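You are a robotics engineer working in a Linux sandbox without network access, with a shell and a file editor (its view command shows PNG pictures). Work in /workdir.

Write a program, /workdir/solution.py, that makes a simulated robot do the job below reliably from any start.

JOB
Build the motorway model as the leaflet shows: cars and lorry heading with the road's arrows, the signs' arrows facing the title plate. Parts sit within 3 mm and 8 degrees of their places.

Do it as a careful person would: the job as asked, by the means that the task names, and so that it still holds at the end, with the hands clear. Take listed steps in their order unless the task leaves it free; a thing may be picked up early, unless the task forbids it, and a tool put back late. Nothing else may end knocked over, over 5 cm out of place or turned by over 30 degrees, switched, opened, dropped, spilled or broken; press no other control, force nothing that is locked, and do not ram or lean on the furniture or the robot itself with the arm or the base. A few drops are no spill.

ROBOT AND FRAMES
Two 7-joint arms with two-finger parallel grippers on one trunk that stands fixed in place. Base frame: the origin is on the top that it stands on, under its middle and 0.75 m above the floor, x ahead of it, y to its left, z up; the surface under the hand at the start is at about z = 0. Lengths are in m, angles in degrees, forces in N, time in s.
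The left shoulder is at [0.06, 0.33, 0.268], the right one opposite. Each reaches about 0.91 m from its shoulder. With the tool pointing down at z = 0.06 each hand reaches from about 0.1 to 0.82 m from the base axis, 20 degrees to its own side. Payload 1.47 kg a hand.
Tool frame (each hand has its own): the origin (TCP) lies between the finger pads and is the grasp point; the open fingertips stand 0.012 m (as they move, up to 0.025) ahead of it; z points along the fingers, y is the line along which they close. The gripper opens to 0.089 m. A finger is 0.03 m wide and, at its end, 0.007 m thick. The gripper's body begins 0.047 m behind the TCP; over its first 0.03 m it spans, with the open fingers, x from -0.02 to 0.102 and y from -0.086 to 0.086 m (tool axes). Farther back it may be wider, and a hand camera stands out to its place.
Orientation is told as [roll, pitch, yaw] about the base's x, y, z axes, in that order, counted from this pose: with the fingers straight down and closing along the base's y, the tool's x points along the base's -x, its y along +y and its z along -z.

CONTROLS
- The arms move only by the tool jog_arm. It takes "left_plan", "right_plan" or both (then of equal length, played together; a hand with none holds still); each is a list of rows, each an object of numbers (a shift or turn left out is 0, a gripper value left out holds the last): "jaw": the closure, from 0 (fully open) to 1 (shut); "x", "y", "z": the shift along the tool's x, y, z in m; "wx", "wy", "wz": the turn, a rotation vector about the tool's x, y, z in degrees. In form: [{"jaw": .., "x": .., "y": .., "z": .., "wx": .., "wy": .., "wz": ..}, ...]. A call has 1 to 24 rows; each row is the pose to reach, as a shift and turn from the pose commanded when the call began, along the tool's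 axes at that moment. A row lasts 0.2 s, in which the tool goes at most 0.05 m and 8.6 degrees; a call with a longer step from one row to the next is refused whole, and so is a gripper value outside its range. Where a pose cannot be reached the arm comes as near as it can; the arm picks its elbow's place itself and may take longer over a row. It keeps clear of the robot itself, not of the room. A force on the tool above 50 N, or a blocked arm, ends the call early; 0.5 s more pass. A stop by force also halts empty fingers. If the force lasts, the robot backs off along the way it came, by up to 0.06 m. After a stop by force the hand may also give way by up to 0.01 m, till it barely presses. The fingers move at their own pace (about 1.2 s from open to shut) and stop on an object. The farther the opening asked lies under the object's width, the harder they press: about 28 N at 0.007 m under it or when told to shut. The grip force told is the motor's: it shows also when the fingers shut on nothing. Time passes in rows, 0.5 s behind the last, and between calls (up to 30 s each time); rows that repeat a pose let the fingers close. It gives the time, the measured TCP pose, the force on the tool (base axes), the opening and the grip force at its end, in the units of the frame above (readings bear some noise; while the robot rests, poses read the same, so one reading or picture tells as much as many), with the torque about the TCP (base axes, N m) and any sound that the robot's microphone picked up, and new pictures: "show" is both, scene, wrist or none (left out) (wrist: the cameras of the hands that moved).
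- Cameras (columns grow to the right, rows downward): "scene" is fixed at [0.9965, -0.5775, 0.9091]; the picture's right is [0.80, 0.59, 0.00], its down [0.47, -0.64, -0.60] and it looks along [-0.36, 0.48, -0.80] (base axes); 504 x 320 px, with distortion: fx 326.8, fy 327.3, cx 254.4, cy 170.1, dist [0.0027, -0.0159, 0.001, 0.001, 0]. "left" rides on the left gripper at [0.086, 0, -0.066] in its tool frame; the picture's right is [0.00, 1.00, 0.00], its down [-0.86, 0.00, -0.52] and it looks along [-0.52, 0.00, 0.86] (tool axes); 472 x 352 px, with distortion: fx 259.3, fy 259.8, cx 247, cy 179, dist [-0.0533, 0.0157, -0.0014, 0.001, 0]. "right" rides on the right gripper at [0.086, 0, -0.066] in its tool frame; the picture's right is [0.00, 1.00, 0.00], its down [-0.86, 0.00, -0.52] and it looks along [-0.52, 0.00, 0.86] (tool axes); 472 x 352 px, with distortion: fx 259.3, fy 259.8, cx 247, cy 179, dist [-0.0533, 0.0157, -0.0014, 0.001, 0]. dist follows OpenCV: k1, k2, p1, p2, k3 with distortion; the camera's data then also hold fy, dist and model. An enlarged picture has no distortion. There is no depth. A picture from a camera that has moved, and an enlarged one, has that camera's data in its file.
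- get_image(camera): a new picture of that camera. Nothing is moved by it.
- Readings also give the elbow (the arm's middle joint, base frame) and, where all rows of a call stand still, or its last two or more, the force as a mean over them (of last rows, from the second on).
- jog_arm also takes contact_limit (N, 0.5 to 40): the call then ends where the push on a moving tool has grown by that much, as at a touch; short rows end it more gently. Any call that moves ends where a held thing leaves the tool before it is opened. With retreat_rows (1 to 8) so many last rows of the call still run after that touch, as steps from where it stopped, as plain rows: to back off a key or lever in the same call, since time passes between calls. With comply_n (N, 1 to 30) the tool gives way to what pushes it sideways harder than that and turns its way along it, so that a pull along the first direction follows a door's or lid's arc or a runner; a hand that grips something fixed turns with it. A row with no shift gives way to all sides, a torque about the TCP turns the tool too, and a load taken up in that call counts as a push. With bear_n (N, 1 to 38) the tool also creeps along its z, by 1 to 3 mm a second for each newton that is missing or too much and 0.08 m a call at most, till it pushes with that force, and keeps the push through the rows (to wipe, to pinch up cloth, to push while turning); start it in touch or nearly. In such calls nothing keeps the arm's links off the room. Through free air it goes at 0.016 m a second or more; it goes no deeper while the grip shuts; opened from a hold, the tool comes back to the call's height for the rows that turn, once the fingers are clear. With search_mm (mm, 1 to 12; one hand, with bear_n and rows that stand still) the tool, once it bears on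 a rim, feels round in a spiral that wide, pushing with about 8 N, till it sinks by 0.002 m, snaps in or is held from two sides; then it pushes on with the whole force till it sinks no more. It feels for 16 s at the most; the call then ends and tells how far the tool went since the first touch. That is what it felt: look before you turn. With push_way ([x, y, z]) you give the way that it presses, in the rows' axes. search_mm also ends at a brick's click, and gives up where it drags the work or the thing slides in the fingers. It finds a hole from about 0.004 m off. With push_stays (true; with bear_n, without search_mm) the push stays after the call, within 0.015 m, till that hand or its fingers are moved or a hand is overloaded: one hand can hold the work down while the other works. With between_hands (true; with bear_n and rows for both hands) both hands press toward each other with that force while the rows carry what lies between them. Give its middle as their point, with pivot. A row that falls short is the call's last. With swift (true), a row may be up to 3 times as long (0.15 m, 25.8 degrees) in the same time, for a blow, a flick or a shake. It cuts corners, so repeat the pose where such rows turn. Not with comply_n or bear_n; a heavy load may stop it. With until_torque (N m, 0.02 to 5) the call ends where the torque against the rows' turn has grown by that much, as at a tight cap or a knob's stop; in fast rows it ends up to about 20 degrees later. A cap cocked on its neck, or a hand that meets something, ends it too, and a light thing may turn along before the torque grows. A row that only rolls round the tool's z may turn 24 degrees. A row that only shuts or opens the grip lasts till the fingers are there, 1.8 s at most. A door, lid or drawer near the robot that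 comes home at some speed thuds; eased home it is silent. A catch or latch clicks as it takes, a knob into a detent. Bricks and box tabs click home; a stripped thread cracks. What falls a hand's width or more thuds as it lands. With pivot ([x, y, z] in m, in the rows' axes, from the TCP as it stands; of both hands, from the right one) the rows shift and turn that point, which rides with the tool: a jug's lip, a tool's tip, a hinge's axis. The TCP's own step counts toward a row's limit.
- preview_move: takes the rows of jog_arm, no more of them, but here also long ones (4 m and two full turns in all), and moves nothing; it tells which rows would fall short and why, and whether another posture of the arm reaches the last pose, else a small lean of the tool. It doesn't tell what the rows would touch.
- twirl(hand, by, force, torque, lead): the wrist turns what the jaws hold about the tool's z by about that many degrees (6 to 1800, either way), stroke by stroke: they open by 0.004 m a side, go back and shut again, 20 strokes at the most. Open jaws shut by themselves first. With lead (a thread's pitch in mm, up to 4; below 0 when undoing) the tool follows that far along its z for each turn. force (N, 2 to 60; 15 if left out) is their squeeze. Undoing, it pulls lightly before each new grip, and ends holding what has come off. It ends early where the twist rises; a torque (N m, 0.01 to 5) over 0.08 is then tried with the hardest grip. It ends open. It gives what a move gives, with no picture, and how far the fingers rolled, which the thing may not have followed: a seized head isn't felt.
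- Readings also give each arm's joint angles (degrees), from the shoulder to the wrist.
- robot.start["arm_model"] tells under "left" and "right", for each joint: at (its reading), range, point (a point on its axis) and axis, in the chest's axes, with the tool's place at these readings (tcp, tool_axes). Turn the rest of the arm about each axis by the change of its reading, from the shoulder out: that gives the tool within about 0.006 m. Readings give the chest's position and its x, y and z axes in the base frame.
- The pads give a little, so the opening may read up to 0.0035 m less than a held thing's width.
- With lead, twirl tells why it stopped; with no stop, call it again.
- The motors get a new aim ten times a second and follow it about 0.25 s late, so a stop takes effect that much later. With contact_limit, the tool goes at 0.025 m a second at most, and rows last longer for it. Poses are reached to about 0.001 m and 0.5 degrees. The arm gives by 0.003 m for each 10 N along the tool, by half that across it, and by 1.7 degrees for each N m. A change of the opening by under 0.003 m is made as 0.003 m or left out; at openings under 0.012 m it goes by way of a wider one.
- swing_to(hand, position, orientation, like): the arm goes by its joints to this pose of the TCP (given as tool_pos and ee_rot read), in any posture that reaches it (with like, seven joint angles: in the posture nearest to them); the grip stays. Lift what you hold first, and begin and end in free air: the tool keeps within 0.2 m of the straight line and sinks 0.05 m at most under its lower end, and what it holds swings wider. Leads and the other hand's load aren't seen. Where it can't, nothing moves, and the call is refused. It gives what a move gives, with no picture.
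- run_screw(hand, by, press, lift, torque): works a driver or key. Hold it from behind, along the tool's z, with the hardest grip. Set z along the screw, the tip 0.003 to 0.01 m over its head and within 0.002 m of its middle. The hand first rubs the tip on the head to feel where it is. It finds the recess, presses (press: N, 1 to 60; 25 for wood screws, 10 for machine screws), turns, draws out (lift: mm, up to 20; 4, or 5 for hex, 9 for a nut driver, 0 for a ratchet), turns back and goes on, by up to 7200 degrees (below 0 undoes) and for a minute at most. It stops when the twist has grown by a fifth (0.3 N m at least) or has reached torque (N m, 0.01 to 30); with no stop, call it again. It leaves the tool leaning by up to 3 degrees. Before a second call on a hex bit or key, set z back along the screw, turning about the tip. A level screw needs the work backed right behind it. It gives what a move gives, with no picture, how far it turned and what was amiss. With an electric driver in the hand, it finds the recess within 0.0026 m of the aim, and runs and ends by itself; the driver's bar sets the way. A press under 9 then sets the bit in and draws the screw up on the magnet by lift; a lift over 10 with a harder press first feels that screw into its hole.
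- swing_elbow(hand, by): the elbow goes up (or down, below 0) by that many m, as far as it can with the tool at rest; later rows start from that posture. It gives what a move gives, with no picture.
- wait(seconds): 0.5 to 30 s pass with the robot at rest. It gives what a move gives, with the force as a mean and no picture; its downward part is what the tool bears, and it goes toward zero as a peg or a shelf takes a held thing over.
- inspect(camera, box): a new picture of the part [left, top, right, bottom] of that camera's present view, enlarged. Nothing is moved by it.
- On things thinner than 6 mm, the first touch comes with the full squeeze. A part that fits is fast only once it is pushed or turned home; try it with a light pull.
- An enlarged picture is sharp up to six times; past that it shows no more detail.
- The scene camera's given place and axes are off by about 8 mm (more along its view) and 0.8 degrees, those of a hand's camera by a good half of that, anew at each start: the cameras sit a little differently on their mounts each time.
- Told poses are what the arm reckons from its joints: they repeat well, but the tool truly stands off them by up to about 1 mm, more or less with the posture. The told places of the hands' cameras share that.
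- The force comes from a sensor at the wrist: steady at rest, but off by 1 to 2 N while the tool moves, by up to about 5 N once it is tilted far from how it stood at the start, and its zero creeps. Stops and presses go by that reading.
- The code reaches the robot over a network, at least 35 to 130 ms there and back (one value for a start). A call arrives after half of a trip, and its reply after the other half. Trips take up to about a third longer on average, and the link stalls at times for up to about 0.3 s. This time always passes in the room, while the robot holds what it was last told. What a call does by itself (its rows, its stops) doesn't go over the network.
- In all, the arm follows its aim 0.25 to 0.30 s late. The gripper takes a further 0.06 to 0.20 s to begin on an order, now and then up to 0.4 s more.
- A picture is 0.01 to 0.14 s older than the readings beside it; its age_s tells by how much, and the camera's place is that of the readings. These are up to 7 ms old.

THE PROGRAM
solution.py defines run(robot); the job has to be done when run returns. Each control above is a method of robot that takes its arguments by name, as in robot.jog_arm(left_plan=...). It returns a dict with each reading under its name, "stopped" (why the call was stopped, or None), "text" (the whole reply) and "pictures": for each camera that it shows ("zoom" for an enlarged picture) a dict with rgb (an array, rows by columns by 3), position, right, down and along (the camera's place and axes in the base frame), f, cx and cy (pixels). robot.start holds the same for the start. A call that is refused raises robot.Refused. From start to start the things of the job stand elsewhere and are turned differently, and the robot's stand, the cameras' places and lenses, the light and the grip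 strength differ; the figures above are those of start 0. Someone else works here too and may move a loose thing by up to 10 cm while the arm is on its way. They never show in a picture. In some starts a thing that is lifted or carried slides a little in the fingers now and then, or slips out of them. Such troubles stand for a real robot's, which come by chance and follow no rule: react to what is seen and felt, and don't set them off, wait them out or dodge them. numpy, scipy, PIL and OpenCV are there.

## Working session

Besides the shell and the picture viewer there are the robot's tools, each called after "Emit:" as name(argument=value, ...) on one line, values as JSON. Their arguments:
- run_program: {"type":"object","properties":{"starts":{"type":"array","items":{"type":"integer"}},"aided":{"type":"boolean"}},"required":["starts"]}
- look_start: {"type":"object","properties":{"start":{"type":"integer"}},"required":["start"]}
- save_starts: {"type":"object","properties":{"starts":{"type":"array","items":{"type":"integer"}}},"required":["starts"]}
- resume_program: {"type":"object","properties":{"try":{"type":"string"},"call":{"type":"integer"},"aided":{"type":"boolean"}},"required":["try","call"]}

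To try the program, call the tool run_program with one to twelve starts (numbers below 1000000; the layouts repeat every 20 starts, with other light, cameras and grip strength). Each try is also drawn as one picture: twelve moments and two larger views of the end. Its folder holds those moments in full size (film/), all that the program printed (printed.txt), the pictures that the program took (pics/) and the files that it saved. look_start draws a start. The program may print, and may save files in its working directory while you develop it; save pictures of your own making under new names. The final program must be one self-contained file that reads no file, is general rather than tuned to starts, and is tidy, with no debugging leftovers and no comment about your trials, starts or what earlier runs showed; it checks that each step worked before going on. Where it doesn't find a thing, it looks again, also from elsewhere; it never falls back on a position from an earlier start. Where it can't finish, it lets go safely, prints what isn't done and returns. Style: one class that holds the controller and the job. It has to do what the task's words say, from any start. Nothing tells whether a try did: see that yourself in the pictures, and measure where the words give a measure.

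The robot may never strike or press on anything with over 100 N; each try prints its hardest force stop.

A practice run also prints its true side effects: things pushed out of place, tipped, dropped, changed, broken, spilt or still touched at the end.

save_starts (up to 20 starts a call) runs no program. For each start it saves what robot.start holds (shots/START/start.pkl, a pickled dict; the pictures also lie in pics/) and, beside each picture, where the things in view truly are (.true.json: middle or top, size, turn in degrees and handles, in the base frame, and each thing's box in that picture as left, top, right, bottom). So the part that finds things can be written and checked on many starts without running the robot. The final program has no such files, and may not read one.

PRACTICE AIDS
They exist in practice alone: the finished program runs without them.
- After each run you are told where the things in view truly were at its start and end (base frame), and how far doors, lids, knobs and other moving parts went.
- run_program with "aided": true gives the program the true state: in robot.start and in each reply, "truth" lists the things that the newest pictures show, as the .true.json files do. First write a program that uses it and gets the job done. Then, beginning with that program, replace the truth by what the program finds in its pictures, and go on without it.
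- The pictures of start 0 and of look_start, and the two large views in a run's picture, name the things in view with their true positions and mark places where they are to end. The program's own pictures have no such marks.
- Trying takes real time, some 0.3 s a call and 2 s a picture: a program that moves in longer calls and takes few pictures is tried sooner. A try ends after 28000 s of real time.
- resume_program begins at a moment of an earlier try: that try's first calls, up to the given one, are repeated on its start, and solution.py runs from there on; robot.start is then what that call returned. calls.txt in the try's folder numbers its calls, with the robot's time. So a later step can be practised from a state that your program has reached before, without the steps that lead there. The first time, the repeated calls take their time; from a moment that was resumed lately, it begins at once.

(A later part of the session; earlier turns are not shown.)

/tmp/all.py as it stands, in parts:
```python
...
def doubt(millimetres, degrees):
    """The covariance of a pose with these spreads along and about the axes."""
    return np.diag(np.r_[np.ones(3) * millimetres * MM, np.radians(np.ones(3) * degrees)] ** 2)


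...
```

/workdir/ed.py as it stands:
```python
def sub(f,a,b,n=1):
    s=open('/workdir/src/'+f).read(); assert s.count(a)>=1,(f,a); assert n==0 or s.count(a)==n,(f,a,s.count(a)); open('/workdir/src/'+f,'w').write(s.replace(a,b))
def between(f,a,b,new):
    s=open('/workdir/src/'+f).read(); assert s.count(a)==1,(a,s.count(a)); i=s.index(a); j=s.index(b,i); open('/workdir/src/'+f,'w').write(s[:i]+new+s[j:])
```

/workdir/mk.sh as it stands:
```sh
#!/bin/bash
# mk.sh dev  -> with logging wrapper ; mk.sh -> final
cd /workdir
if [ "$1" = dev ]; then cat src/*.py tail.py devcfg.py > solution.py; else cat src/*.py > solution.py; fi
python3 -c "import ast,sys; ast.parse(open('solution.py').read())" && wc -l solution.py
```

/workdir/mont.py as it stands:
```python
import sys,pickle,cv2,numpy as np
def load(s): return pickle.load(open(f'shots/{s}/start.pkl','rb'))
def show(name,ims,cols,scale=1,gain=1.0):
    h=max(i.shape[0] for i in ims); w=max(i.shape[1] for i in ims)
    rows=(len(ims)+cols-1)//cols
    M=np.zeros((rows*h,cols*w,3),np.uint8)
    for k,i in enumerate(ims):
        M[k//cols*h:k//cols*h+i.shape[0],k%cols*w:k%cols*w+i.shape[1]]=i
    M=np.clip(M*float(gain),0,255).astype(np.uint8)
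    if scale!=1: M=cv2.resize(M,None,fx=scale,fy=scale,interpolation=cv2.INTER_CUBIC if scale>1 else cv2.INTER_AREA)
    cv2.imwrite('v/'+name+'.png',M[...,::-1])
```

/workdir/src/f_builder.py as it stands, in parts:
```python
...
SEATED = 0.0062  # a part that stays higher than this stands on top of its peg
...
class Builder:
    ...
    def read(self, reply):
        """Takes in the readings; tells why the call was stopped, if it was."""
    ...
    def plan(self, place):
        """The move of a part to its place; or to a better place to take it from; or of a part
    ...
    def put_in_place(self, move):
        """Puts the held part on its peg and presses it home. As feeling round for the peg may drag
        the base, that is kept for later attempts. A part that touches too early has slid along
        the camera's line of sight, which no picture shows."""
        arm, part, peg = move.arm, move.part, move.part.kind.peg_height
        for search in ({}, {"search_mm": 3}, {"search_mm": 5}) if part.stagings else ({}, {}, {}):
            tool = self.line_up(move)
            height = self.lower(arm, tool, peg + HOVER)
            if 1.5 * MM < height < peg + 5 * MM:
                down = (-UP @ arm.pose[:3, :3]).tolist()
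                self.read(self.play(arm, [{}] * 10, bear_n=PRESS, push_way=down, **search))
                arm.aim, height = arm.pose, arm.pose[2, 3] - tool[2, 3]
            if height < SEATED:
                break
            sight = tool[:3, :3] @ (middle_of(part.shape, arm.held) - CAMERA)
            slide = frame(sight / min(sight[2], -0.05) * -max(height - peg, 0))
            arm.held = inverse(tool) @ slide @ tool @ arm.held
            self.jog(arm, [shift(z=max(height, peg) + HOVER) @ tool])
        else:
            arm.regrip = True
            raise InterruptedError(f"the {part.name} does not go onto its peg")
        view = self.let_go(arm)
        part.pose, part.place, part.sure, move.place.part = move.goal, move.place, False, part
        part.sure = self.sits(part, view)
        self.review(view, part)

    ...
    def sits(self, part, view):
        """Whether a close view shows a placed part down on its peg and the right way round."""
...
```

```bash
cd /workdir; python3 - <<'E'
import glob,re
for f in sorted(glob.glob('runs/01[2-6]*/printed.txt')):
    L=open(f).read().split('\n'); plan=''; low=[]
    for i,l in enumerate(L):
        if ' plan ' in l: plan=l; low=[]
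        if l.startswith(' lowered'): low.append(l.split()[1])
        if l.startswith(' let go') and 'STAGE' not in plan:
            z=float(re.findall(r'-?[\d.]+',l.split('[')[1])[2])
            if z>1.8: print(f[5:16],plan.split(' plan ')[1][:40],low,'final',z,'|',[x for x in L[i:i+4] if 'sits' in x][0][:130] if any('sits' in x for x in L[i:i+4]) else '')
E
grep -c "sits" runs/01[456]*/printed.txt | tr '\n' ' '; grep -E "False|does not sit|doubt" runs/01[3456]*/printed.txt | cut -c1-200
```

```text
013_start56 hedge right cost 1.1 w16 tilt 0>0  0.6s ['8.5'] final 2.3 |  sits hedge True home 0.72 (0.3 -0.1 -0.1 | -0.0 0.0 0.2) other 0.73 (0.3 -0.3 0.2 | -1.0 0.2 0.2)
013_start56 beam left cost 2.8 w15 tilt 10>0  0.5s ['2.3'] final 1.9 |  sits beam True home 0.68 (-0.1 0.2 -0.1 | -0.1 -0.1 -0.0) other 0.68 (-2.8 -0.1 7.4 | 1.3 2.8 0.1)
016_start31 beam right cost 0.5 w15 tilt 5>0  0.5s ['2.0'] final 1.9 |  sits beam True home 0.74 (0.0 0.1 -0.2 | 0.0 -0.0 0.0) other 0.74 (3.1 -0.0 6.6 | -3.6 -2.3 179.9)
016_start33 beam right cost 0.9 w15 tilt 0>0  0.4s ['2.9'] final 2.6 |  sits beam True home 0.57 (0.2 0.2 -0.5 | -0.1 0.0 0.1) other 0.61 (3.3 0.2 8.2 | -5.2 -2.5 179.9)
runs/014_start30/printed.txt:19 runs/014_start41/printed.txt:19 runs/014_start65/printed.txt:19 runs/014_start68/printed.txt:19 runs/015_start26/printed.txt:15 runs/015_start37/printed.txt:19 runs/015_start39/printed.txt:19 runs/015_start43/printed.txt:19 runs/016_start27/printed.txt:0 runs/016_start31/printed.txt:19 runs/016_start32/printed.txt:0 runs/016_start33/printed.txt:19 runs/016_start34/printed.txt:0 runs/016_start38/printed.txt:19 runs/016_start46/printed.txt:19 runs/016_start85/printed.txt:19 runs/013_start55/printed.txt: sits white car False home 0.70 (-0.1 0.0 0.1 | -0.0 0.0 -0.6) other 0.79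 (-0.3 0.3 5.2 | -2.8 0.0 -0.9)
runs/013_start55/printed.txt:Setback: the green sign does not sit in the fingers as it should
runs/013_start55/printed.txt:Setback: the green sign does not sit in the fingers as it should
runs/013_start55/printed.txt:Setback: the green sign does not sit in the fingers as it should
runs/013_start56/printed.txt:Setback: the blue sign does not sit in the fingers as it should
```

```bash
cd /workdir; python3 - <<'E'
from ed import *
F='f_builder.py'
sub(F,'''        part.sure = self.sits(part, view)
''','''        part.sure = self.sits(part, view) and height < SEATED / 2
''')
sub(F,'''the base, that is kept for later attempts. A part that touches too early has slid along
        the camera's line of sight, which no picture shows."""''','''the base, that is kept for later attempts. A part that touches too early has slid along
        the camera's line of sight, which no picture shows. One that ends high is left in doubt."""''')
E
./mk.sh dev; (OMP_NUM_THREADS=1 timeout 560 python3 fake.py 12 1 > o1.txt 2>&1 &) ; OMP_NUM_THREADS=1 timeout 560 python3 fake.py 7 1 > o0.txt 2>&1; sleep 15; grep -E "==|!!|Giving|Error|Setback|~~|built|Not in" o0.txt o1.txt | cut -c1-170; grep -A16 "t140 p33" o0.txt | cut -c1-200
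```

```text
2245 solution.py
o0.txt:Setback: no pose to go to
o0.txt:Setback: no pose to go to
o0.txt:Setback: no pose to go to
o0.txt:Setback: no pose to go to
o0.txt:   ~~ slide [-2.243  0.     0.416] rot [0.    1.588 0.   ]
o0.txt:   ~~ slide [0.236 0.    2.595] rot [0.    0.627 0.   ]
o0.txt:   ~~ slide [0.385 0.    2.802] rot [0.    6.266 0.   ]
o0.txt:Setback: the orange sign does not lie as it did
o0.txt:Setback: no way to bring the orange sign
o0.txt:   ~~ moved orange sign [347.466 115.129   0.   ] rot [ 0.     0.    89.692]
o0.txt:Setback: the orange sign does not lie as it did
o0.txt:The model is built.
o0.txt:== layout 7 home 18 robot t 674 cpu 230 pics 104 calls 408 [] flipped steps 66
o1.txt:   ~~ moved post [ 394.543 -350.629    6.   ] rot [ 0.  0. 80.]
o1.txt:Setback: no pose to go to
o1.txt:Setback: no pose to go to
o1.txt:Setback: no pose to go to
o1.txt:Setback: no pose to go to
o1.txt:   ~~ dropped hedge [665.079 -11.132   6.   ] rot [  0.      0.    -59.053]
o1.txt:Setback: the hedge has slipped out of the fingers
o1.txt:   ~~ slide [3.088 0.    2.377] rot [0.    4.785 0.   ]
o1.txt:   ~~ slide [-1.656  0.     3.622] rot [  0.    -13.252   0.   ]
o1.txt:Setback: the post does not sit in the fingers as it should
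o1.txt:   ~~ dropped post [ 660.33  -212.133    6.   ] rot [  0.      0.    151.767]
o1.txt:Setback: the post has slipped out of the fingers
o1.txt:   ~~ dropped beam [352.162 -40.79    8.05 ] rot [ 90.      0.    -94.842]
o1.txt:Setback: the beam has slipped out of the fingers
o1.txt:Setback: no way to bring the beam
o1.txt:Setback: no way to bring the beam
o1.txt:Setback: no way to bring the beam
o1.txt:Setback: no way to bring the beam
o1.txt:Setback: no way to bring the beam
o1.txt:Setback: no way to bring the beam
o1.txt:Setback: no way to bring the beam
o1.txt:Setback: no way to bring the beam
o1.txt:Setback: no way to bring the beam
o1.txt:Setback: no way to bring the beam
o1.txt:Setback: no way to bring the beam
o1.txt:Setback: no way to bring the beam
o1.txt:Setback: no way to bring the beam
o1.txt:Setback: no way to bring the beam
o1.txt:Setback: no way to bring the beam
o1.txt:Setback: no way to bring the beam
o1.txt:Giving up: the beam does not get to its place
o1.txt:Not in place: beam, blue sign, green sign, orange sign, lamp, lamp
o1.txt:== layout 12 home 13 robot t 627 cpu 240 pics 124 calls 416 [] flipped steps 117
t140 p33 plan hedge left cost 2.5 w16 tilt 14>15  0.3s
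 recheck p33 0.86 (0.2 -0.1 0.3 | 0.0 -0.0 -0.0)
   ~~ slide [-2.243  0.     0.416] rot [0.    1.588 0.   ]
 load w15.0 0.48 0.54 (0.0 -0.0 -2.5 | -0.0 0.0 0.0) dz -2.5
 base sup 0.93 (-0.1 0.2 -0.2 | -0.0 -0.0 -0.0)
 lowered 5.6 [ 0. -0.]
   press missed (np.float64(0.007800064675618022), np.float64(0.0016128732838322803))
 let go [ 0.  -0.   5.6]
 base sup 0.95 (0.2 -0.0 -0.2 | -0.0 -0.1 -0.0)
 sits hedge True home 0.48 (0.1 0.0 -0.0 | 0.0 -0.0 -0.4) other 0.54 (-0.2 -0.4 9.8 | -0.5 -2.1 0.3)
 base sup 0.95 (-0.2 -0.1 -0.1 | -0.0 0.1 0.0)
 sits hedge False home 0.56 (-0.0 0.0 0.1 | 0.0 0.0 0.2) other 0.77 (-1.1 2.8 1.2 | -0.3 0.8 0.1)
 base sup 0.94 (-0.0 -0.0 0.0 | 0.0 0.0 0.0)
 sits hedge True home 0.51 (0.1 0.0 0.0 | 0.0 0.0 0.3) other 0.67 (0.0 1.1 -0.7 | -0.7 0.4 0.4)
  ways 0.66/up1/m0.00 0.33/up1/m0.00 0.55/up-1/m0.00 0.47/up-1/m0.00 [20, 25, 17, 36]
 ident white car 0 looks (677.0 325.5 5.8 | -0.0 -0.0 126.9)
t173 p38 plan white car left cost 1.7 w18 tilt 0>0  0.4s
```

Emit:
run_program(starts=[47,52,54,66])

```text
start 47: the program ran to its end; ended at 770 s after 462 calls; force stops 0; side effects: none; picture: runs/017_start47/film.png
truly, at the start (base frame, m): model base middle [0.502, 0.05, 0.018], turned 90.0 degrees; model hedge middle [0.406, 0.28, 0.014], turned 57.0 degrees; model hedge middle [0.286, 0.317, 0.008], turned 155.0 degrees; model hedge middle [0.465, 0.393, 0.014], turned -18.0 degrees; white model car middle [0.677, 0.325, 0.014], turned 126.0 degrees; yellow model car middle [0.636, 0.493, 0.014], turned 172.0 degrees; red model car middle [0.502, 0.328, 0.014], turned -168.0 degrees; model lorry middle [0.433, 0.491, 0.024], turned -36.0 degrees; model container middle [0.678, 0.254, 0.019], turned -89.0 degrees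; model tree middle [0.58, 0.241, 0.034], turned 60.0 degrees; model tree middle [0.67, 0.193, 0.034], turned -152.0 degrees; model tree middle [0.505, 0.238, 0.034], turned 9.0 degrees; gantry post middle [0.364, -0.257, 0.044], turned 67.0 degrees; model street lamp middle [0.597, -0.265, 0.051], turned 151.0 degrees; gantry post middle [0.576, -0.2, 0.044], turned -39.0 degrees; model street lamp middle [0.597, -0.34, 0.051], turned 169.0 degrees
truly, at the end (base frame, m): model base middle [0.503, 0.05, 0.018], turned 90.0 degrees; model hedge middle [0.503, 0.05, 0.03], turned 90.0 degrees; model hedge middle [0.599, 0.05, 0.03], turned 90.0 degrees; model hedge middle [0.407, 0.05, 0.03], turned -90.0 degrees; white model car middle [0.467, -0.018, 0.03], turned -90.0 degrees; yellow model car middle [0.553, -0.018, 0.03], turned -90.0 degrees; red model car middle [0.548, 0.084, 0.03], turned 90.0 degrees; model lorry middle [0.473, 0.118, 0.04], turned 90.0 degrees; model container middle [0.487, 0.118, 0.048], turned -90.0 degrees; model tree middle [0.511, -0.06, 0.05], turned 55.0 degrees; model tree middle [0.601, -0.059, 0.05], turned -179.0 degrees; model tree middle [0.572, 0.16, 0.05], turned 3.0 degrees; gantry post middle [0.403, 0.16, 0.06], turned 90.0 degrees; model street lamp middle [0.551, 0.05, 0.067], turned -90.0 degrees; gantry post middle [0.403, -0.06, 0.06], turned 0.0 degrees; model street lamp middle [0.455, 0.05, 0.067], turned -90.0 degrees
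heck p80 0.74 (0.3 1.0 -0.8 | 0.2 -0.0 0.1)
  ways 0.69/up1/m-1.00 0.68/up1/m0.00 [61, 66, 80, 76]
 recheck p81 0.67 (0.3 -1.5 0.0 | -0.1 0.0 -0.0)
  ways 0.68/up1/m-1.00 0.68/up1/m0.49 [61, 66, 80, 81]
 ident orange sign 2 looks (630.0 -209.9 6.5 | 0.2 0.0 -148.7)
t667 p82 plan orange sign right cost 0.7 w3 tilt 0>0  0.9s
 recheck p82 0.68 (0.2 0.0 -0.5 | -0.2 0.0 -0.7)
 load w2.7 0.68 0.49 (-0.1 0.1 -0.0 | 0.1 0.1 -0.0) dz -0.0
 base sup 0.89 (0.2 0.2 0.1 | 0.0 0.1 0.0)
  #412 jog_arm {'contact_limit': 5} z 144.1 F [-0.2, 0.6, 0.7] stop: stopped in row 18 (right hand): the force on the tool changed by as much as was asked; the commanded pose now lies on the row's line, as far along as the tool got
 lowered 0.4 [ 0.4 -0.1]
 let go [ 0.4 -0.1  0.4]
 base sup 0.89 (0.0 -0.2 0.1 | -0.0 0.0 0.0)
 sits orange sign True home 0.67 (0.1 0.0 0.1 | 0.2 -0.0 -0.1) other 0.67 (0.2 0.2 0.2 | -0.3 -0.6 179.9)
-- call 416 real 1482
 ident lamp 0 looks (597.1 -339.9 6.5 | -0.0 -0.0 169.0)
 ident lamp 0 looks (596.1 -264.7 6.2 | -0.1 0.0 151.8)
t695 p85 plan lamp right cost 1.5 w3 tilt 0>0  1.3s
 recheck p85 0.69 (0.5 -0.1 -0.5 | 0.1 0.0 -0.1)
 load w4.0 0.57 0.55 (-0.6 -0.2 -0.1 | -0.1 0.1 -0.1) dz -0.1
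 base sup 0.94 (0.3 -0.0 0.5 | 0.0 -0.0 -0.0)
  #429 jog_arm {'contact_limit': 5} z 124.4 F [-0.3, 0.1, 0.7] stop: stopped in row 18 (right hand): the force on the tool changed by as much as was asked; the commanded pose now lies on the row's line, as far along as the tool got
 lowered -0.2 [ 0.5 -0.1]
 let go [ 0.5 -0.1 -0.2]
 base sup 0.95 (-0.1 -0.4 0.4 | 0.0 -0.0 -0.0)
 sits lamp True home 0.53 (-0.1 -0.2 -0.0 | 0.2 -0.1 -0.1) other 0.55 (-2.4 -0.1 6.0 | 0.0 -0.5 -0.4)
-- call 433 real 1535
t724 p88 plan lamp right cost 0.5 w3 tilt 0>0  0.2s
 recheck p88 0.67 (-0.4 -0.5 -0.2 | 0.1 -0.0 -0.8)
 load w4.0 0.66 0.55 (-0.3 -0.2 0.2 | -0.1 0.0 -0.1) dz 0.2
 base sup 0.94 (0.1 0.4 0.5 | -0.0 -0.0 0.1)
  #447 jog_arm {'contact_limit': 5} z 95.5 F [-0.3, 0.4, 0.6] stop: stopped in row 18 (right hand): the force on the tool changed by as much as was asked; the commanded pose now lies on the row's line, as far along as the tool got
 lowered -0.3 [ 0.  -0.3]
 let go [ 0.  -0.3 -0.3]
 base sup 0.95 (-0.2 -0.2 0.2 | -0.0 0.0 -0.1)
 sits lamp True home 0.58 (-0.1 0.3 -0.0 | 0.1 0.0 -0.0) other 0.59 (-0.2 0.4 0.1 | 0.0 -0.2 180.0)
 base sup 0.95 (0.2 0.1 0.3 | -0.0 -0.0 -0.0)
 base sup 0.90 (-0.4 -0.1 0.0 | -0.0 0.0 0.1)
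The model is built.
END t 770 real 1604 pictures 93 setbacks 3

start 52: the program ran to its end; ended at 773 s after 469 calls; force stops 0; side effects: none; picture: runs/017_start52/film.png
truly, at the start (base frame, m): model base middle [0.502, 0.0, 0.018], turned 90.0 degrees; model hedge middle [0.441, 0.27, 0.014], turned 99.0 degrees; model hedge middle [0.243, 0.318, 0.008], turned 3.0 degrees; model hedge middle [0.34, 0.25, 0.011], turned -55.0 degrees; white model car middle [0.641, 0.382, 0.014], turned 107.0 degrees; yellow model car middle [0.616, 0.185, 0.014], turned -34.0 degrees; red model car middle [0.528, 0.173, 0.014], turned -44.0 degrees; model lorry middle [0.407, 0.4, 0.024], turned 110.0 degrees; model container middle [0.695, 0.329, 0.017], turned 89.0 degrees; model tree middle [0.629, 0.244, 0.034], turned -125.0 degrees; model tree middle [0.676, 0.062, 0.034], turned -11.0 degrees; model tree middle [0.528, 0.405, 0.034], turned 158.0 degrees; gantry post middle [0.657, -0.171, 0.044], turned 104.0 degrees; model street lamp middle [0.597, -0.315, 0.051], turned 151.0 degrees; gantry post middle [0.446, -0.344, 0.044], turned 80.0 degrees; model street lamp middle [0.597, -0.39, 0.051], turned 169.0 degrees
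truly, at the end (base frame, m): model base middle [0.502, -0.001, 0.018], turned 90.0 degrees; model hedge middle [0.407, -0.001, 0.03], turned 90.0 degrees; model hedge middle [0.598, 0.0, 0.03], turned 90.0 degrees; model hedge middle [0.503, 0.0, 0.03], turned -90.0 degrees; white model car middle [0.467, -0.069, 0.03], turned -90.0 degrees; yellow model car middle [0.552, -0.069, 0.03], turned -90.0 degrees; red model car middle [0.547, 0.033, 0.03], turned 90.0 degrees; model lorry middle [0.473, 0.067, 0.04], turned 90.0 degrees; model container middle [0.487, 0.067, 0.048], turned 90.0 degrees; model tree middle [0.511, -0.111, 0.05], turned -140.0 degrees; model tree middle [0.6, -0.111, 0.05], turned -48.0 degrees; model tree middle [0.573, 0.109, 0.05], turned 141.0 degrees; gantry post middle [0.403, 0.11, 0.06], turned 180.0 degrees; model street lamp middle [0.454, -0.001, 0.067], turned -90.0 degrees; gantry post middle [0.403, -0.11, 0.06], turned 90.0 degrees; model street lamp middle [0.551, 0.0, 0.067], turned -90.0 degrees
.60 (0.6 0.3 -0.2 | 0.3 1.4 -179.4)
-- call 405 real 1446
  ways 0.70/up1/m-1.00 0.70/up1/m0.00 [56, 57, 60, 74]
 recheck p81 0.65 (0.5 -0.2 -0.1 | 0.0 -0.0 0.0)
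  ways 0.67/up1/m0.00 0.67/up1/m0.46 [81, 56, 57, 60]
 ident orange sign 1 looks (563.8 -177.5 6.3 | -0.2 -0.1 112.8)
t677 p82 plan orange sign right cost 0.6 w3 tilt 0>0  0.3s
 recheck p82 0.65 (0.6 -0.3 -0.3 | 0.3 0.1 0.3)
 load w2.9 0.64 0.39 (-0.1 0.3 0.0 | -0.2 0.3 -0.1) dz 0.0
 base sup 0.90 (0.0 -0.2 0.3 | -0.0 0.1 0.0)
  #421 jog_arm {'contact_limit': 5} z 143.5 F [-0.1, 0.1, 0.7] stop: stopped in row 17 (right hand): the force on the tool changed by as much as was asked; the commanded pose now lies on the row's line, as far along as the tool got
 lowered -0.2 [0.3 0.6]
 let go [ 0.3  0.6 -0.2]
 base sup 0.90 (0.2 -0.0 0.2 | -0.0 0.0 -0.0)
 sits orange sign True home 0.59 (0.1 -0.4 0.1 | 0.4 -0.0 0.3) other 0.61 (0.1 -0.3 0.4 | 0.4 1.0 -179.6)
-- call 425 real 1501
 ident lamp 0 looks (597.1 -314.9 6.7 | -0.0 -0.0 151.4)
 ident lamp 0 looks (597.4 -390.0 6.3 | -0.0 -0.1 168.8)
t703 p85 plan lamp right cost 1.5 w3 tilt 0>0  2.0s
 recheck p85 0.64 (0.3 0.6 -0.6 | -0.0 0.1 -0.4)
 load w4.0 0.62 0.60 (-0.3 -0.1 -0.1 | -0.1 -0.2 0.2) dz -0.1
 base sup 0.91 (-0.2 -0.3 0.4 | 0.0 -0.0 0.0)
  #438 jog_arm {'contact_limit': 5} z 124.1 F [-0.1, 0.0, 0.8] stop: stopped in row 18 (right hand): the force on the tool changed by as much as was asked; the commanded pose now lies on the row's line, as far along as the tool got
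 lowered -0.4 [0.7 0.4]
 let go [ 0.7  0.4 -0.4]
 base sup 0.94 (0.2 -0.0 0.5 | 0.0 -0.0 0.0)
 sits lamp True home 0.58 (0.3 -0.3 0.1 | 0.1 0.0 -0.2) other 0.59 (0.5 -0.3 0.0 | -0.1 -0.1 179.8)
-- call 442 real 1552
t729 p88 plan lamp right cost 0.6 w3 tilt 0>0  0.1s
 recheck p88 0.65 (0.8 0.3 -0.3 | -0.1 0.1 0.1)
 load w4.0 0.59 0.53 (-0.5 -0.1 0.2 | -0.2 0.1 -0.0) dz 0.2
 base sup 0.92 (-0.3 0.1 0.1 | -0.0 -0.0 0.0)
  #456 jog_arm {'contact_limit': 5} z 95.5 F [-0.2, 0.0, 0.7] stop: stopped in row 17 (right hand): the force on the tool changed by as much as was asked; the commanded pose now lies on the row's line, as far along as the tool got
 lowered 0.0 [0.5 0.3]
 let go [0.5 0.3 0. ]
 base sup 0.93 (-0.0 -0.3 0.2 | -0.0 -0.0 -0.0)
 sits lamp True home 0.57 (-0.2 0.3 -0.0 | 0.0 0.1 0.1) other 0.56 (-0.4 0.4 0.3 | -0.2 0.2 -179.9)
 base sup 0.95 (0.2 0.8 0.2 | 0.1 0.0 -0.1)
 base sup 0.88 (-0.1 -0.5 0.3 | 0.0 0.0 -0.0)
The model is built.
END t 773 real 1617 pictures 93 setbacks 4

start 54: the program ran to its end; ended at 833 s after 502 calls; force stops 0; side effects: none; picture: runs/017_start54/film.png
truly, at the start (base frame, m): model base middle [0.502, -0.3, 0.018], turned 90.0 degrees; model hedge middle [0.277, -0.035, 0.008], turned 54.0 degrees; model hedge middle [0.398, -0.133, 0.014], turned -95.0 degrees; model hedge middle [0.455, 0.017, 0.014], turned -96.0 degrees; white model car middle [0.517, -0.11, 0.014], turned 96.0 degrees; yellow model car middle [0.675, -0.179, 0.014], turned 43.0 degrees; red model car middle [0.593, -0.007, 0.014], turned -138.0 degrees; model lorry middle [0.352, 0.061, 0.022], turned 17.0 degrees; model container middle [0.579, 0.098, 0.019], turned 19.0 degrees; model tree middle [0.63, -0.103, 0.034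], turned -28.0 degrees; model tree middle [0.513, -0.063, 0.034], turned 51.0 degrees; model tree middle [0.492, 0.066, 0.034], turned 140.0 degrees; gantry post middle [0.568, -0.476, 0.044], turned 153.0 degrees; model street lamp middle [0.597, -0.615, 0.051], turned 151.0 degrees; gantry post middle [0.449, -0.583, 0.044], turned -63.0 degrees; model street lamp middle [0.597, -0.69, 0.051], turned 169.0 degrees
truly, at the end (base frame, m): model base middle [0.503, -0.3, 0.018], turned 90.0 degrees; model hedge middle [0.599, -0.3, 0.03], turned 90.0 degrees; model hedge middle [0.503, -0.3, 0.03], turned -90.0 degrees; model hedge middle [0.407, -0.3, 0.03], turned -90.0 degrees; white model car middle [0.468, -0.368, 0.03], turned -90.0 degrees; yellow model car middle [0.553, -0.368, 0.03], turned -91.0 degrees; red model car middle [0.548, -0.266, 0.03], turned 89.0 degrees; model lorry middle [0.474, -0.232, 0.04], turned 90.0 degrees; model container middle [0.488, -0.231, 0.048], turned -90.0 degrees; model tree middle [0.601, -0.41, 0.05], turned -77.0 degrees; model tree middle [0.511, -0.409, 0.05], turned 0.0 degrees; model tree middle [0.573, -0.19, 0.05], turned 119.0 degrees; gantry post middle [0.404, -0.189, 0.06], turned 180.0 degrees; model street lamp middle [0.455, -0.3, 0.067], turned -90.0 degrees; gantry post middle [0.403, -0.409, 0.06], turned 0.0 degrees; model street lamp middle [0.551, -0.3, 0.067], turned -90.0 degrees
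 -0.0 1.2) other 0.59 (0.4 0.2 -0.6 | 0.7 2.1 -179.4)
-- call 436 real 1496
  ways 0.00/up1/m0.00 0.00/up1/m0.00 []
 recheck p88 0.56 (1.0 1.3 -1.2 | 0.2 -0.5 -0.6)
  ways 0.56/up1/m0.48 0.56/up1/m0.00 [88]
 ident orange sign 1 looks (676.1 -732.9 5.6 | 0.8 -0.3 -79.0)
t725 p89 plan orange sign right cost 2.9 w3 tilt 15>15  0.5s
 recheck p89 0.62 (-0.3 -1.6 0.5 | -0.9 0.5 0.2)
 load w2.9 0.61 0.53 (-0.2 0.0 -0.1 | -0.5 0.1 -0.2) dz -0.1
 base sup 0.95 (-0.3 0.1 -0.1 | -0.0 0.0 0.0)
  #455 jog_arm {'contact_limit': 5} z 146.9 F [-0.3, -0.3, 1.7] stop: stopped in row 18 (right hand): the force on the tool changed by as much as was asked; the commanded pose now lies on the row's line, as far along as the tool got
 lowered -0.1 [0.8 0.1]
 let go [ 0.8  0.1 -0.1]
 base sup 0.95 (0.2 -0.2 -0.3 | -0.0 0.0 0.0)
 sits orange sign True home 0.65 (0.0 0.1 0.1 | 0.1 0.0 0.2) other 0.67 (-0.2 0.2 0.4 | -0.0 0.6 -179.7)
-- call 459 real 1574
 ident lamp 0 looks (597.4 -690.3 6.4 | -0.0 -0.1 -10.8)
 ident lamp 0 looks (597.4 -615.3 6.3 | 0.1 0.1 151.0)
t762 p92 plan lamp right cost 1.7 w3 tilt 0>0  1.5s
 recheck p92 0.70 (0.2 0.0 -0.3 | -0.2 -0.1 0.2)
 load w4.0 0.56 0.56 (0.1 -0.0 0.1 | -0.1 0.2 0.0) dz 0.1
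 base sup 0.95 (-0.1 -0.2 0.1 | 0.0 -0.0 -0.0)
  #472 jog_arm {'contact_limit': 5} z 124.0 F [0.1, 0.1, 0.6] stop: stopped in row 17 (right hand): the force on the tool changed by as much as was asked; the commanded pose now lies on the row's line, as far along as the tool got
 lowered -0.1 [ 0.4 -0.1]
 let go [ 0.4 -0.1 -0.1]
 base sup 0.96 (-0.3 -0.0 0.5 | 0.0 0.0 -0.0)
 sits lamp True home 0.54 (0.3 -0.1 0.1 | 0.1 -0.0 -0.2) other 0.56 (0.4 -0.0 0.0 | -0.3 -0.2 179.8)
-- call 476 real 1622
t789 p95 plan lamp right cost 1.0 w3 tilt 15>15  0.3s
 recheck p95 0.71 (-0.3 -0.3 -0.4 | 0.0 0.1 -0.0)
 load w4.0 0.59 0.55 (-0.1 0.0 -0.0 | 0.1 0.1 0.2) dz -0.0
 base sup 0.95 (0.2 0.4 0.3 | 0.0 0.0 0.0)
  #490 jog_arm {'contact_limit': 5} z 92.5 F [-0.5, -0.2, 1.4] stop: stopped in row 18 (right hand): the force on the tool changed by as much as was asked; the commanded pose now lies on the row's line, as far along as the tool got
 lowered -0.4 [ 0.3 -0.2]
 let go [ 0.3 -0.2 -0.4]
 base sup 0.95 (-0.3 -0.1 0.4 | -0.0 0.0 0.1)
 sits lamp True home 0.63 (-0.0 -0.1 0.1 | 0.2 0.0 -0.1) other 0.63 (-1.3 -0.1 7.2 | 0.0 1.6 -0.1)
 base sup 0.93 (0.2 0.0 0.2 | 0.0 -0.0 -0.1)
 base sup 0.92 (-0.0 -1.4 0.2 | 0.0 -0.0 0.0)
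The model is built.
END t 833 real 1726 pictures 100 setbacks 5

start 66: the program ran to its end; ended at 1127 s after 746 calls; force stops 0; side effects: none; picture: runs/017_start66/film.png
truly, at the start (base frame, m): model base middle [0.502, -0.05, 0.018], turned 90.0 degrees; model hedge middle [0.285, 0.263, 0.008], turned -122.0 degrees; model hedge middle [0.458, 0.147, 0.014], turned 103.0 degrees; model hedge middle [0.469, 0.266, 0.014], turned -1.0 degrees; white model car middle [0.689, 0.09, 0.013], turned -47.0 degrees; yellow model car middle [0.675, 0.346, 0.014], turned 152.0 degrees; red model car middle [0.553, 0.407, 0.009], turned -95.0 degrees; model lorry middle [0.408, 0.399, 0.023], turned 17.0 degrees; model container middle [0.566, 0.213, 0.019], turned -7.0 degrees; model tree middle [0.658, 0.274, 0.034], turned -146.0 degrees; model tree middle [0.62, 0.379, 0.034], turned -24.0 degrees; model tree middle [0.543, 0.278, 0.034], turned 20.0 degrees; gantry post middle [0.676, -0.385, 0.044], turned -113.0 degrees; model street lamp middle [0.597, -0.365, 0.051], turned 151.0 degrees; gantry post middle [0.536, -0.401, 0.044], turned 19.0 degrees; model street lamp middle [0.597, -0.44, 0.051], turned 169.0 degrees
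truly, at the end (base frame, m): model base middle [0.504, -0.05, 0.018], turned 90.0 degrees; model hedge middle [0.6, -0.05, 0.03], turned -91.0 degrees; model hedge middle [0.504, -0.05, 0.03], turned 90.0 degrees; model hedge middle [0.408, -0.05, 0.03], turned -90.0 degrees; white model car middle [0.469, -0.118, 0.03], turned -90.0 degrees; yellow model car middle [0.554, -0.118, 0.03], turned -90.0 degrees; red model car middle [0.549, -0.016, 0.03], turned 90.0 degrees; model lorry middle [0.474, 0.018, 0.04], turned 90.0 degrees; model container middle [0.488, 0.018, 0.048], turned -90.0 degrees; model tree middle [0.512, -0.16, 0.05], turned 158.0 degrees; model tree middle [0.574, 0.06, 0.05], turned -22.0 degrees; model tree middle [0.602, -0.16, 0.05], turned 48.0 degrees; gantry post middle [0.404, -0.16, 0.06], turned -90.0 degrees; model street lamp middle [0.597, -0.365, 0.051], turned 151.0 degrees; gantry post middle [0.403, 0.06, 0.06], turned 90.0 degrees; model street lamp middle [0.597, -0.44, 0.051], turned 169.0 degrees
)
 load w12.0 0.63 0.40 (0.1 0.3 0.1 | 0.1 0.1 -0.0) dz 0.1
 base sup 0.82 (-0.2 -0.6 0.6 | -0.0 -0.1 0.1)
  #422 jog_arm {'contact_limit': 5} z 72.1 F [0.0, -0.3, 1.0] stop: stopped in row 18 (right hand): the force on the tool changed by as much as was asked; the commanded pose now lies on the row's line, as far along as the tool got
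 lowered -0.5 [-0.1  0.5]
 let go [-0.1  0.5 -0.5]
 base sup 0.86 (0.2 0.3 0.5 | 0.0 -0.0 0.0)
 sits post True home 0.64 (0.1 -0.0 0.1 | 0.0 -0.0 -0.5) other 0.65 (-0.3 -0.1 1.3 | -0.6 0.1 179.4)
-- call 426 real 1511
 ident beam 0 looks (378.7 -420.0 4.8 | 0.2 0.4 106.5)
t715 p86 plan beam right cost 1.2 w15 tilt 0>0  0.6s
 find 1 views 4s: beam 383,-414,105/0
 recheck p86 0.32 (3.9 -5.7 1.0 | -0.5 -0.4 -0.8)
 load w14.7 0.67 0.66 (-0.1 -0.4 -0.3 | -0.1 -0.4 -0.1) dz -0.3
 base sup 0.87 (0.2 0.1 0.2 | -0.0 0.0 -0.0)
  #440 jog_arm {'contact_limit': 5} z 116.5 F [0.3, -0.5, 0.7] stop: stopped in row 20 (right hand): the force on the tool changed by as much as was asked; the commanded pose now lies on the row's line, as far along as the tool got
 lowered -0.2 [0.4 0.4]
 let go [ 0.4  0.4 -0.2]
 base sup 0.91 (-0.4 0.1 0.2 | -0.0 0.0 -0.0)
 sits beam True home 0.63 (0.3 0.0 0.2 | 0.0 0.0 -0.5) other 0.63 (-2.2 -0.3 7.9 | 4.9 1.9 179.8)
-- call 444 real 1567
  ways 0.59/up1/m0.00 0.59/up1/m0.00 [80, 86, 72, 71]
 recheck p89 0.72 (-0.5 0.8 0.1 | -0.1 0.0 0.6)
  ways 0.64/up1/m0.82 0.64/up1/m0.00 [89, 80, 86, 72]
 ident blue sign 1 looks (492.0 -337.6 6.8 | -0.1 -0.0 84.0)
t754 p90 plan blue sign right cost 0.6 w3 tilt 0>0  0.4s
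 recheck p90 0.66 (-0.2 -0.1 -0.8 | 0.0 -0.0 -0.3)
  #455 jog_arm {} z 180.4 F [0.3, -0.4, 0.3] stop: stopped in row 6 (right hand): the held thing left the tool; the commanded pose is now the measured one
 load w0.0 0.06 0.06 0.06 (0.0 0.0 0.0 | 0.0 0.0 0.0) dz 0.0
Setback: the blue sign has slipped out of the fingers
-- call 457 real 1597
 find 2 views 1s: blue sign 493,-355,-90/0
  ways 0.37/up1/m0.00 0.36/up1/m0.00 [93, 92]
 find 1 views 1s: blue sign -
 recheck p94 0.04 -
Setback: the blue sign is not to be seen where it was
-- call 467 real 1618
 find 2 views 1s: blue sign -
 find 6 views 1s: blue sign -
 find 17 views 3s: blue sign -
 find 18 views 2s: blue sign -
 find 16 views 2s: blue sign -
 find 16 views 3s: blue sign -
 find 15 views 2s: blue sign -
Giving up: no blue sign is to be found
Not in place: blue sign, green sign, orange sign, lamp, lamp
END t 1127 real 2563 pictures 185 setbacks 7
```

```bash
cd /workdir; cat endv.py; cat dev.py; python3 endv.py 017_start47 017_start52 017_start54; grep -h Setback runs/017*/printed.txt | sort | uniq -c; grep -n -A3 -E "^45[0-9] " runs/017_start66/dev_calls.txt | cut -c1-330 | head -40
```

```text
from dev import *
ims=[]
for run in sys.argv[1:]:
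    N=sorted(int(f[-7:-4]) for f in glob.glob(f'/workdir/runs/{run}/dev/[0-9]*.pkl'))
    ims+=[overlay(rec(run,n),[],1.4,1.4) for n in N[-2:]]
show('a',ims,2)
import sys,glob,pickle,time
for _f in sorted(glob.glob('/workdir/src/*.py')): exec(compile(open(_f).read(),_f,'exec'))
from mont import show
from geo import logs,lab,ortho,tri,onz
np.set_printoptions(precision=3,suppress=True,linewidth=170)
def overlay(view,items,gain=1.3,scale=1):
    im=np.clip(view.rgb*gain,0,255).astype(np.uint8)
    if scale!=1: im=cv2.resize(im,None,fx=scale,fy=scale,interpolation=cv2.INTER_CUBIC)
    for it in items:
        l=outline(it[0],it[1],view)
        for p in l.pixels: cv2.circle(im,tuple((((p+.5)*scale-.5)*16).astype(int)),10,(255,0,255),-1,cv2.LINE_AA,4)
    return im
def shapefit(fn,P,free,poses,obs,vtrust,ptrust=None,spreads=(2,1,.6,.4,.3,.25),quiet=False,pprior=3.0):
    """obs: list of [instance, view, correction(6)] ; returns P, poses"""
    P=dict(P); P0=dict(P); n=len(free); keys=list(poses); pose0=dict(poses); poses=dict(poses)
    for sp in spreads:
        S=fn(P); D=[]
        for k in free:
            Q=dict(P); Q[k]+=0.003; S2=fn(Q)
            j=cKDTree(np.c_[S2.points,S2.out*2e-4]).query(np.c_[S.points,S.out*2e-4])[1]
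            d=(S2.points[j]-S.points)/0.003; d[np.linalg.norm(d,axis=1)>0.012]=0
            D.append((d,(S2.rounding[j]-S.rounding)/0.003))
        N=n+6*len(keys)+6*len(obs); H=np.zeros((N,N)); g=np.zeros(N); sup=[]
        for m,(key,v,c) in enumerate(obs):
            T=nudged(poses[key],c); l=outline(S,T,v)
            if len(l.index)==0: sup.append(0); continue
            sc=max(sp*MM*np.median(l.gain),.9); gap,w=match(v,l,S.brighter[l.index],sc)
            sup.append(np.mean(w*np.exp(-.5*(gap/sc)**2)))
            w=w/(1+(gap/(.8*sc))**2)**2/sc**2
            J=np.zeros((len(gap),N))
            for a,(d,dr) in enumerate(D):
                J[:,a]=(l.slope[:,:3]*d[l.index]).sum(1)+dr[l.index]*l.gain
            a=n+6*keys.index(key); J[:,a:a+6]=l.slope; b=n+6*len(keys)+6*m; J[:,b:b+6]=l.slope
            H+=J.T@(J*w[:,None]); g+=J.T@(w*gap)
            H[b:b+6,b:b+6]+=vtrust; g[b:b+6]-=vtrust@c
        for m in range(len(obs)):
            b=n+6*len(keys)+6*m; H[b:b+6,b:b+6]+=np.eye(6)
        for a,k in enumerate(free): H[a,a]+=pprior**-2; g[a]+=(P0[k]-P[k])*pprior**-2
        for m,k in enumerate(keys):
            a=n+6*m; W=(ptrust or {}).get(k,np.linalg.inv(doubt(5,5))); H[a:a+6,a:a+6]+=W; g[a:a+6]+=W@offset(poses[k],pose0[k])
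        C=np.linalg.inv(H); x=C@g
        for a,k in enumerate(free): P[k]+=x[a]
        for m,k in enumerate(keys): poses[k]=nudged(poses[k],x[n+6*m:n+6*m+6])
        for m,o in enumerate(obs): o[2]=o[2]+x[n+6*len(keys)+6*m:][:6]
    if not quiet: print(', '.join('%s=%.2f(%.2f)'%(k,P[k],C[a,a]**.5) for a,k in enumerate(free))); print('support',np.array(sup))
    return P,poses
def pp(T): return '%s rot %s'%(T[:3,3]*1e3,Rotation.from_matrix(T[:3,:3]).as_euler('xyz',degrees=True))
_L=None
def calview(k,i):
    global _L
    _L=_L or logs(); e=_L[k][i]; v=develop(e['pic']); C=pickle.load(open('/workdir/cal.pkl','rb')).get((k,e['cam']),np.eye(4)); v.told=v.pose; v.pose=v.told@C
    v.pic=dict(e['pic'],position=v.pose[:3,3],right=v.pose[:3,0],down=v.pose[:3,1],along=v.pose[:3,2]); return v
_K=None
def KIT():
    global _K
    _K=_K or kit(); return _K
def rec(run,n):
    """view n of a dev run with the state at that time"""
    d=pickle.load(open(f'/workdir/runs/{run}/dev/{n:03d}.pkl','rb')); p=dict(d['pic'],rgb=cv2.imdecode(d['pic']['rgb'],1)); v=develop(p); a=d['arms'][d['cam']]
    v.tool=a['pose']; v.told=v.tool@a['mount']; v.pose=v.told@a['lens']; v.blockers=[(fingers(round(a['opening']/MM)),v.tool)]; v.d=d; v.a=a; v.raw=p['rgb']; v.number=n
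    v.things=[(KIT()[q[0]].shape,q[1],q[0]) for q in d['parts'] if q[1] is not None]
    v.load=None if a['load'] is None else (KIT()[d['parts'][a['load']][0]].shape,v.tool@a['held'],d['parts'][a['load']][0])
    return v
def state(run,upto,at=None,keep=True):
    """a Builder with the views 1..upto of a run and the state believed at picture `at`"""
    r=Record(start=pickle.load(open(f'/workdir/runs/{run}/dev/start.pkl','rb')),Refused=KeyError); b=Builder(r)
    d=pickle.load(open(f'/workdir/runs/{run}/dev/{at or upto:03d}.pkl','rb')); b.base.pose,b.mat.pose,b.leaflet.pose=d['base'],d['mat'],d['leaflet']; b.lowest=OVER_PARTS
    A={a.name:a for a in b.arms}
    for a in b.arms: a.lens=d['arms'][a.name]['lens']
    for n in range(max(1,upto-35),upto+1):
        v=rec(run,n); v.arm=A[v.d['cam']]; v.pose=v.told@v.arm.lens
        if v.load: v.blockers.append(v.load[:2])
        b.views.append(v)
    b.pictures=upto+1
    if keep:
        for p,q in zip(b.parts,d['parts']): p.pose=q[1]
    return b
def crop(v,S,P,s=3,pad=12,raw=False,size=None):
    u=project(v,carry(inverse(v.pose)@P,S.corners))[0]; lo=np.maximum(u.min(0)-pad,0).astype(int); hi=np.minimum(u.max(0)+pad,v.rgb.shape[1::-1]).astype(int)
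    im=overlay(v,[] if raw else [(S,P)],1.4,s); return im[lo[1]*s:hi[1]*s,lo[0]*s:hi[0]*s]
     10 Setback: no pose to go to
      1 Setback: the blue sign has slipped out of the fingers
      1 Setback: the blue sign is not to be seen where it was
      1 Setback: the hedge has slipped out of the fingers
      1 Setback: the lorry does not go onto its peg
      1 Setback: the red car has slipped out of the fingers
      1 Setback: the red car is not to be seen where it was
      1 Setback: the right arm did not get there: it found no way there; nothing moved
      1 Setback: the tree has slipped out of the fingers
      1 Setback: the yellow car needs another grip
468:450 t760.4 r1583+0.8 jog_arm right {'rows': 2, 'last': {'x': -0.0, 'y': -0.0001, 'z': 0.0213, 'wx': 0.0376, 'wy': 0.0272, 'wz': -0.0082}} -> [0.4912, -0.3434, 0.1132] [0.1, -0.1, 84.1] F [0.4, -0.4, 0.0] M [0.07, 0.06, 0.0] w 0.0164 0.0 q [1.2, 2.6, -3.0, 134.5, 0.3, 43.0, 93.8]  
469:451 t761.5 r1584+0.9 wait right {'seconds': 0.5} -> [0.4913, -0.3433, 0.1135] [0.0, -0.1, 84.1] F [0.5, -0.3, 0.3] M [0.05, 0.07, -0.01] w 0.0164 0.1 q [1.2, 2.5, -3.0, 134.5, 0.3, 42.9, 93.9]  
470:452 r1585+1.1 inspect right picture 90
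471:453 t765.2 r1587+3.3 jog_arm right {'contact_limit': 6, 'rows': 3, 'last': {'x': 0.0002, 'y': -0.0001, 'z': 0.068, 'wx': 0.0546, 'wy': 0.0162, 'wz': 0.3042}} -> [0.4917, -0.3436, 0.0457] [0.1, -0.1, 83.6] F [0.3, -0.3, 0.6] M [0.05, 0.04, 0.0] w 0.0164 0.1 q [1.1, 11.8, -2.9, 136.7, 1.3, 31.6, 93.5]  
472:454 t766.4 r1590+2.1 jog_arm right {'rows': 1, 'last': {'jaw': 1.0}} -> [0.4917, -0.3436, 0.0458] [-0.4, 0.1, 83.6] F [0.4, -0.5, 0.6] M [0.06, 0.04, 0.0] w 0.0027 19.6 q [1.4, 11.6, -3.0, 137.2, 0.9, 30.9, 94.0]  
473:455 t768.1 r1592+3.1 jog_arm right {'rows': 8, 'last': {'x': -0.0003, 'y': -0.0003, 'z': -0.159, 'wx': 0.377, 'wy': 0.1572, 'wz': 0.0944}} -> [0.4907, -0.3431, 0.1804] [-0.5, 0.2, 83.6] F [0.3, -0.4, 0.3] M [0.05, 0.04, -0.01] w 0.0 15.9 q [1.7, -4.4, -3.3, 130.2, -0.6, 53.7, 95.1] STOP stopped in row 6 (right hand): the hel
474-     TEXT stopped in row 6 (right hand): the held thing left the tool; the commanded pose is now the measured one
475:456 t769.2 r1595+1.1 wait right {'seconds': 0.5} -> [0.4909, -0.3432, 0.1802] [-0.4, 0.2, 83.6] F [0.3, -0.5, 0.2] M [0.06, 0.03, -0.01] w 0.0 15.9 q [1.7, -4.3, -3.3, 130.1, -0.5, 53.8, 95.1]  
476:457 r1596+0.8 get_image right picture 91
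477:458 t771.5 r1597+1.8 jog_arm right {'rows': 1, 'last': {'jaw': 0.0}} -> [0.4909, -0.3431, 0.1801] [-0.4, 0.2, 83.6] F [0.3, -0.4, 0.4] M [0.04, 0.05, -0.01] w 0.0888 0.1 q [1.7, -4.3, -3.3, 130.1, -0.5, 53.8, 95.1]  
478:459 t772.6 r1599+1.0 swing_to right {'hand': 'right', 'position': [0.502, -0.427, 0.261], 'orientation': [-0.0, 14.0, 90.0], 'like': [-5.935, -5.852, 0.0, 119.196, -15.274, 65.956, 90.257]} -> [0.5021, -0.4278, 0.2611] [-0.1, 13.5, 89.8] F [0.3, -1.0, 0.4] M [0.16, 0.04, -0.02] w 0.0888 0.0 q [-1.3, -5.8, -4.7, 119.0, -15.3,
479-460 t773.7 r1600+0.9 wait right {'seconds': 0.5} -> [0.502, -0.4272, 0.2604] [0.1, 13.9, 90.0] F [0.3, -0.6, 0.4] M [0.11, 0.04, -0.01] w 0.0888 0.1 q [-1.2, -5.6, -4.6, 118.9, -15.6, 66.2, 90.6]  
480-461 r1601+6.0 inspect right picture 92
481-462 t775.6 r1607+1.5 swing_to right {'hand': 'right', 'position': [0.502, -0.337, 0.261], 'orientation': [0.0, 14.0, 90.0], 'like': [5.867, -5.682, 0.0, 118.424, -14.896, 69.373, 101.423]} -> [0.5019, -0.338, 0.2605] [0.1, 13.9, 89.9] F [0.3, -0.7, 0.6] M [0.13, 0.03, -0.02] w 0.0888 0.1 q [3.8, -5.6, 1.8, 118.3, -14.5, 69.4
```

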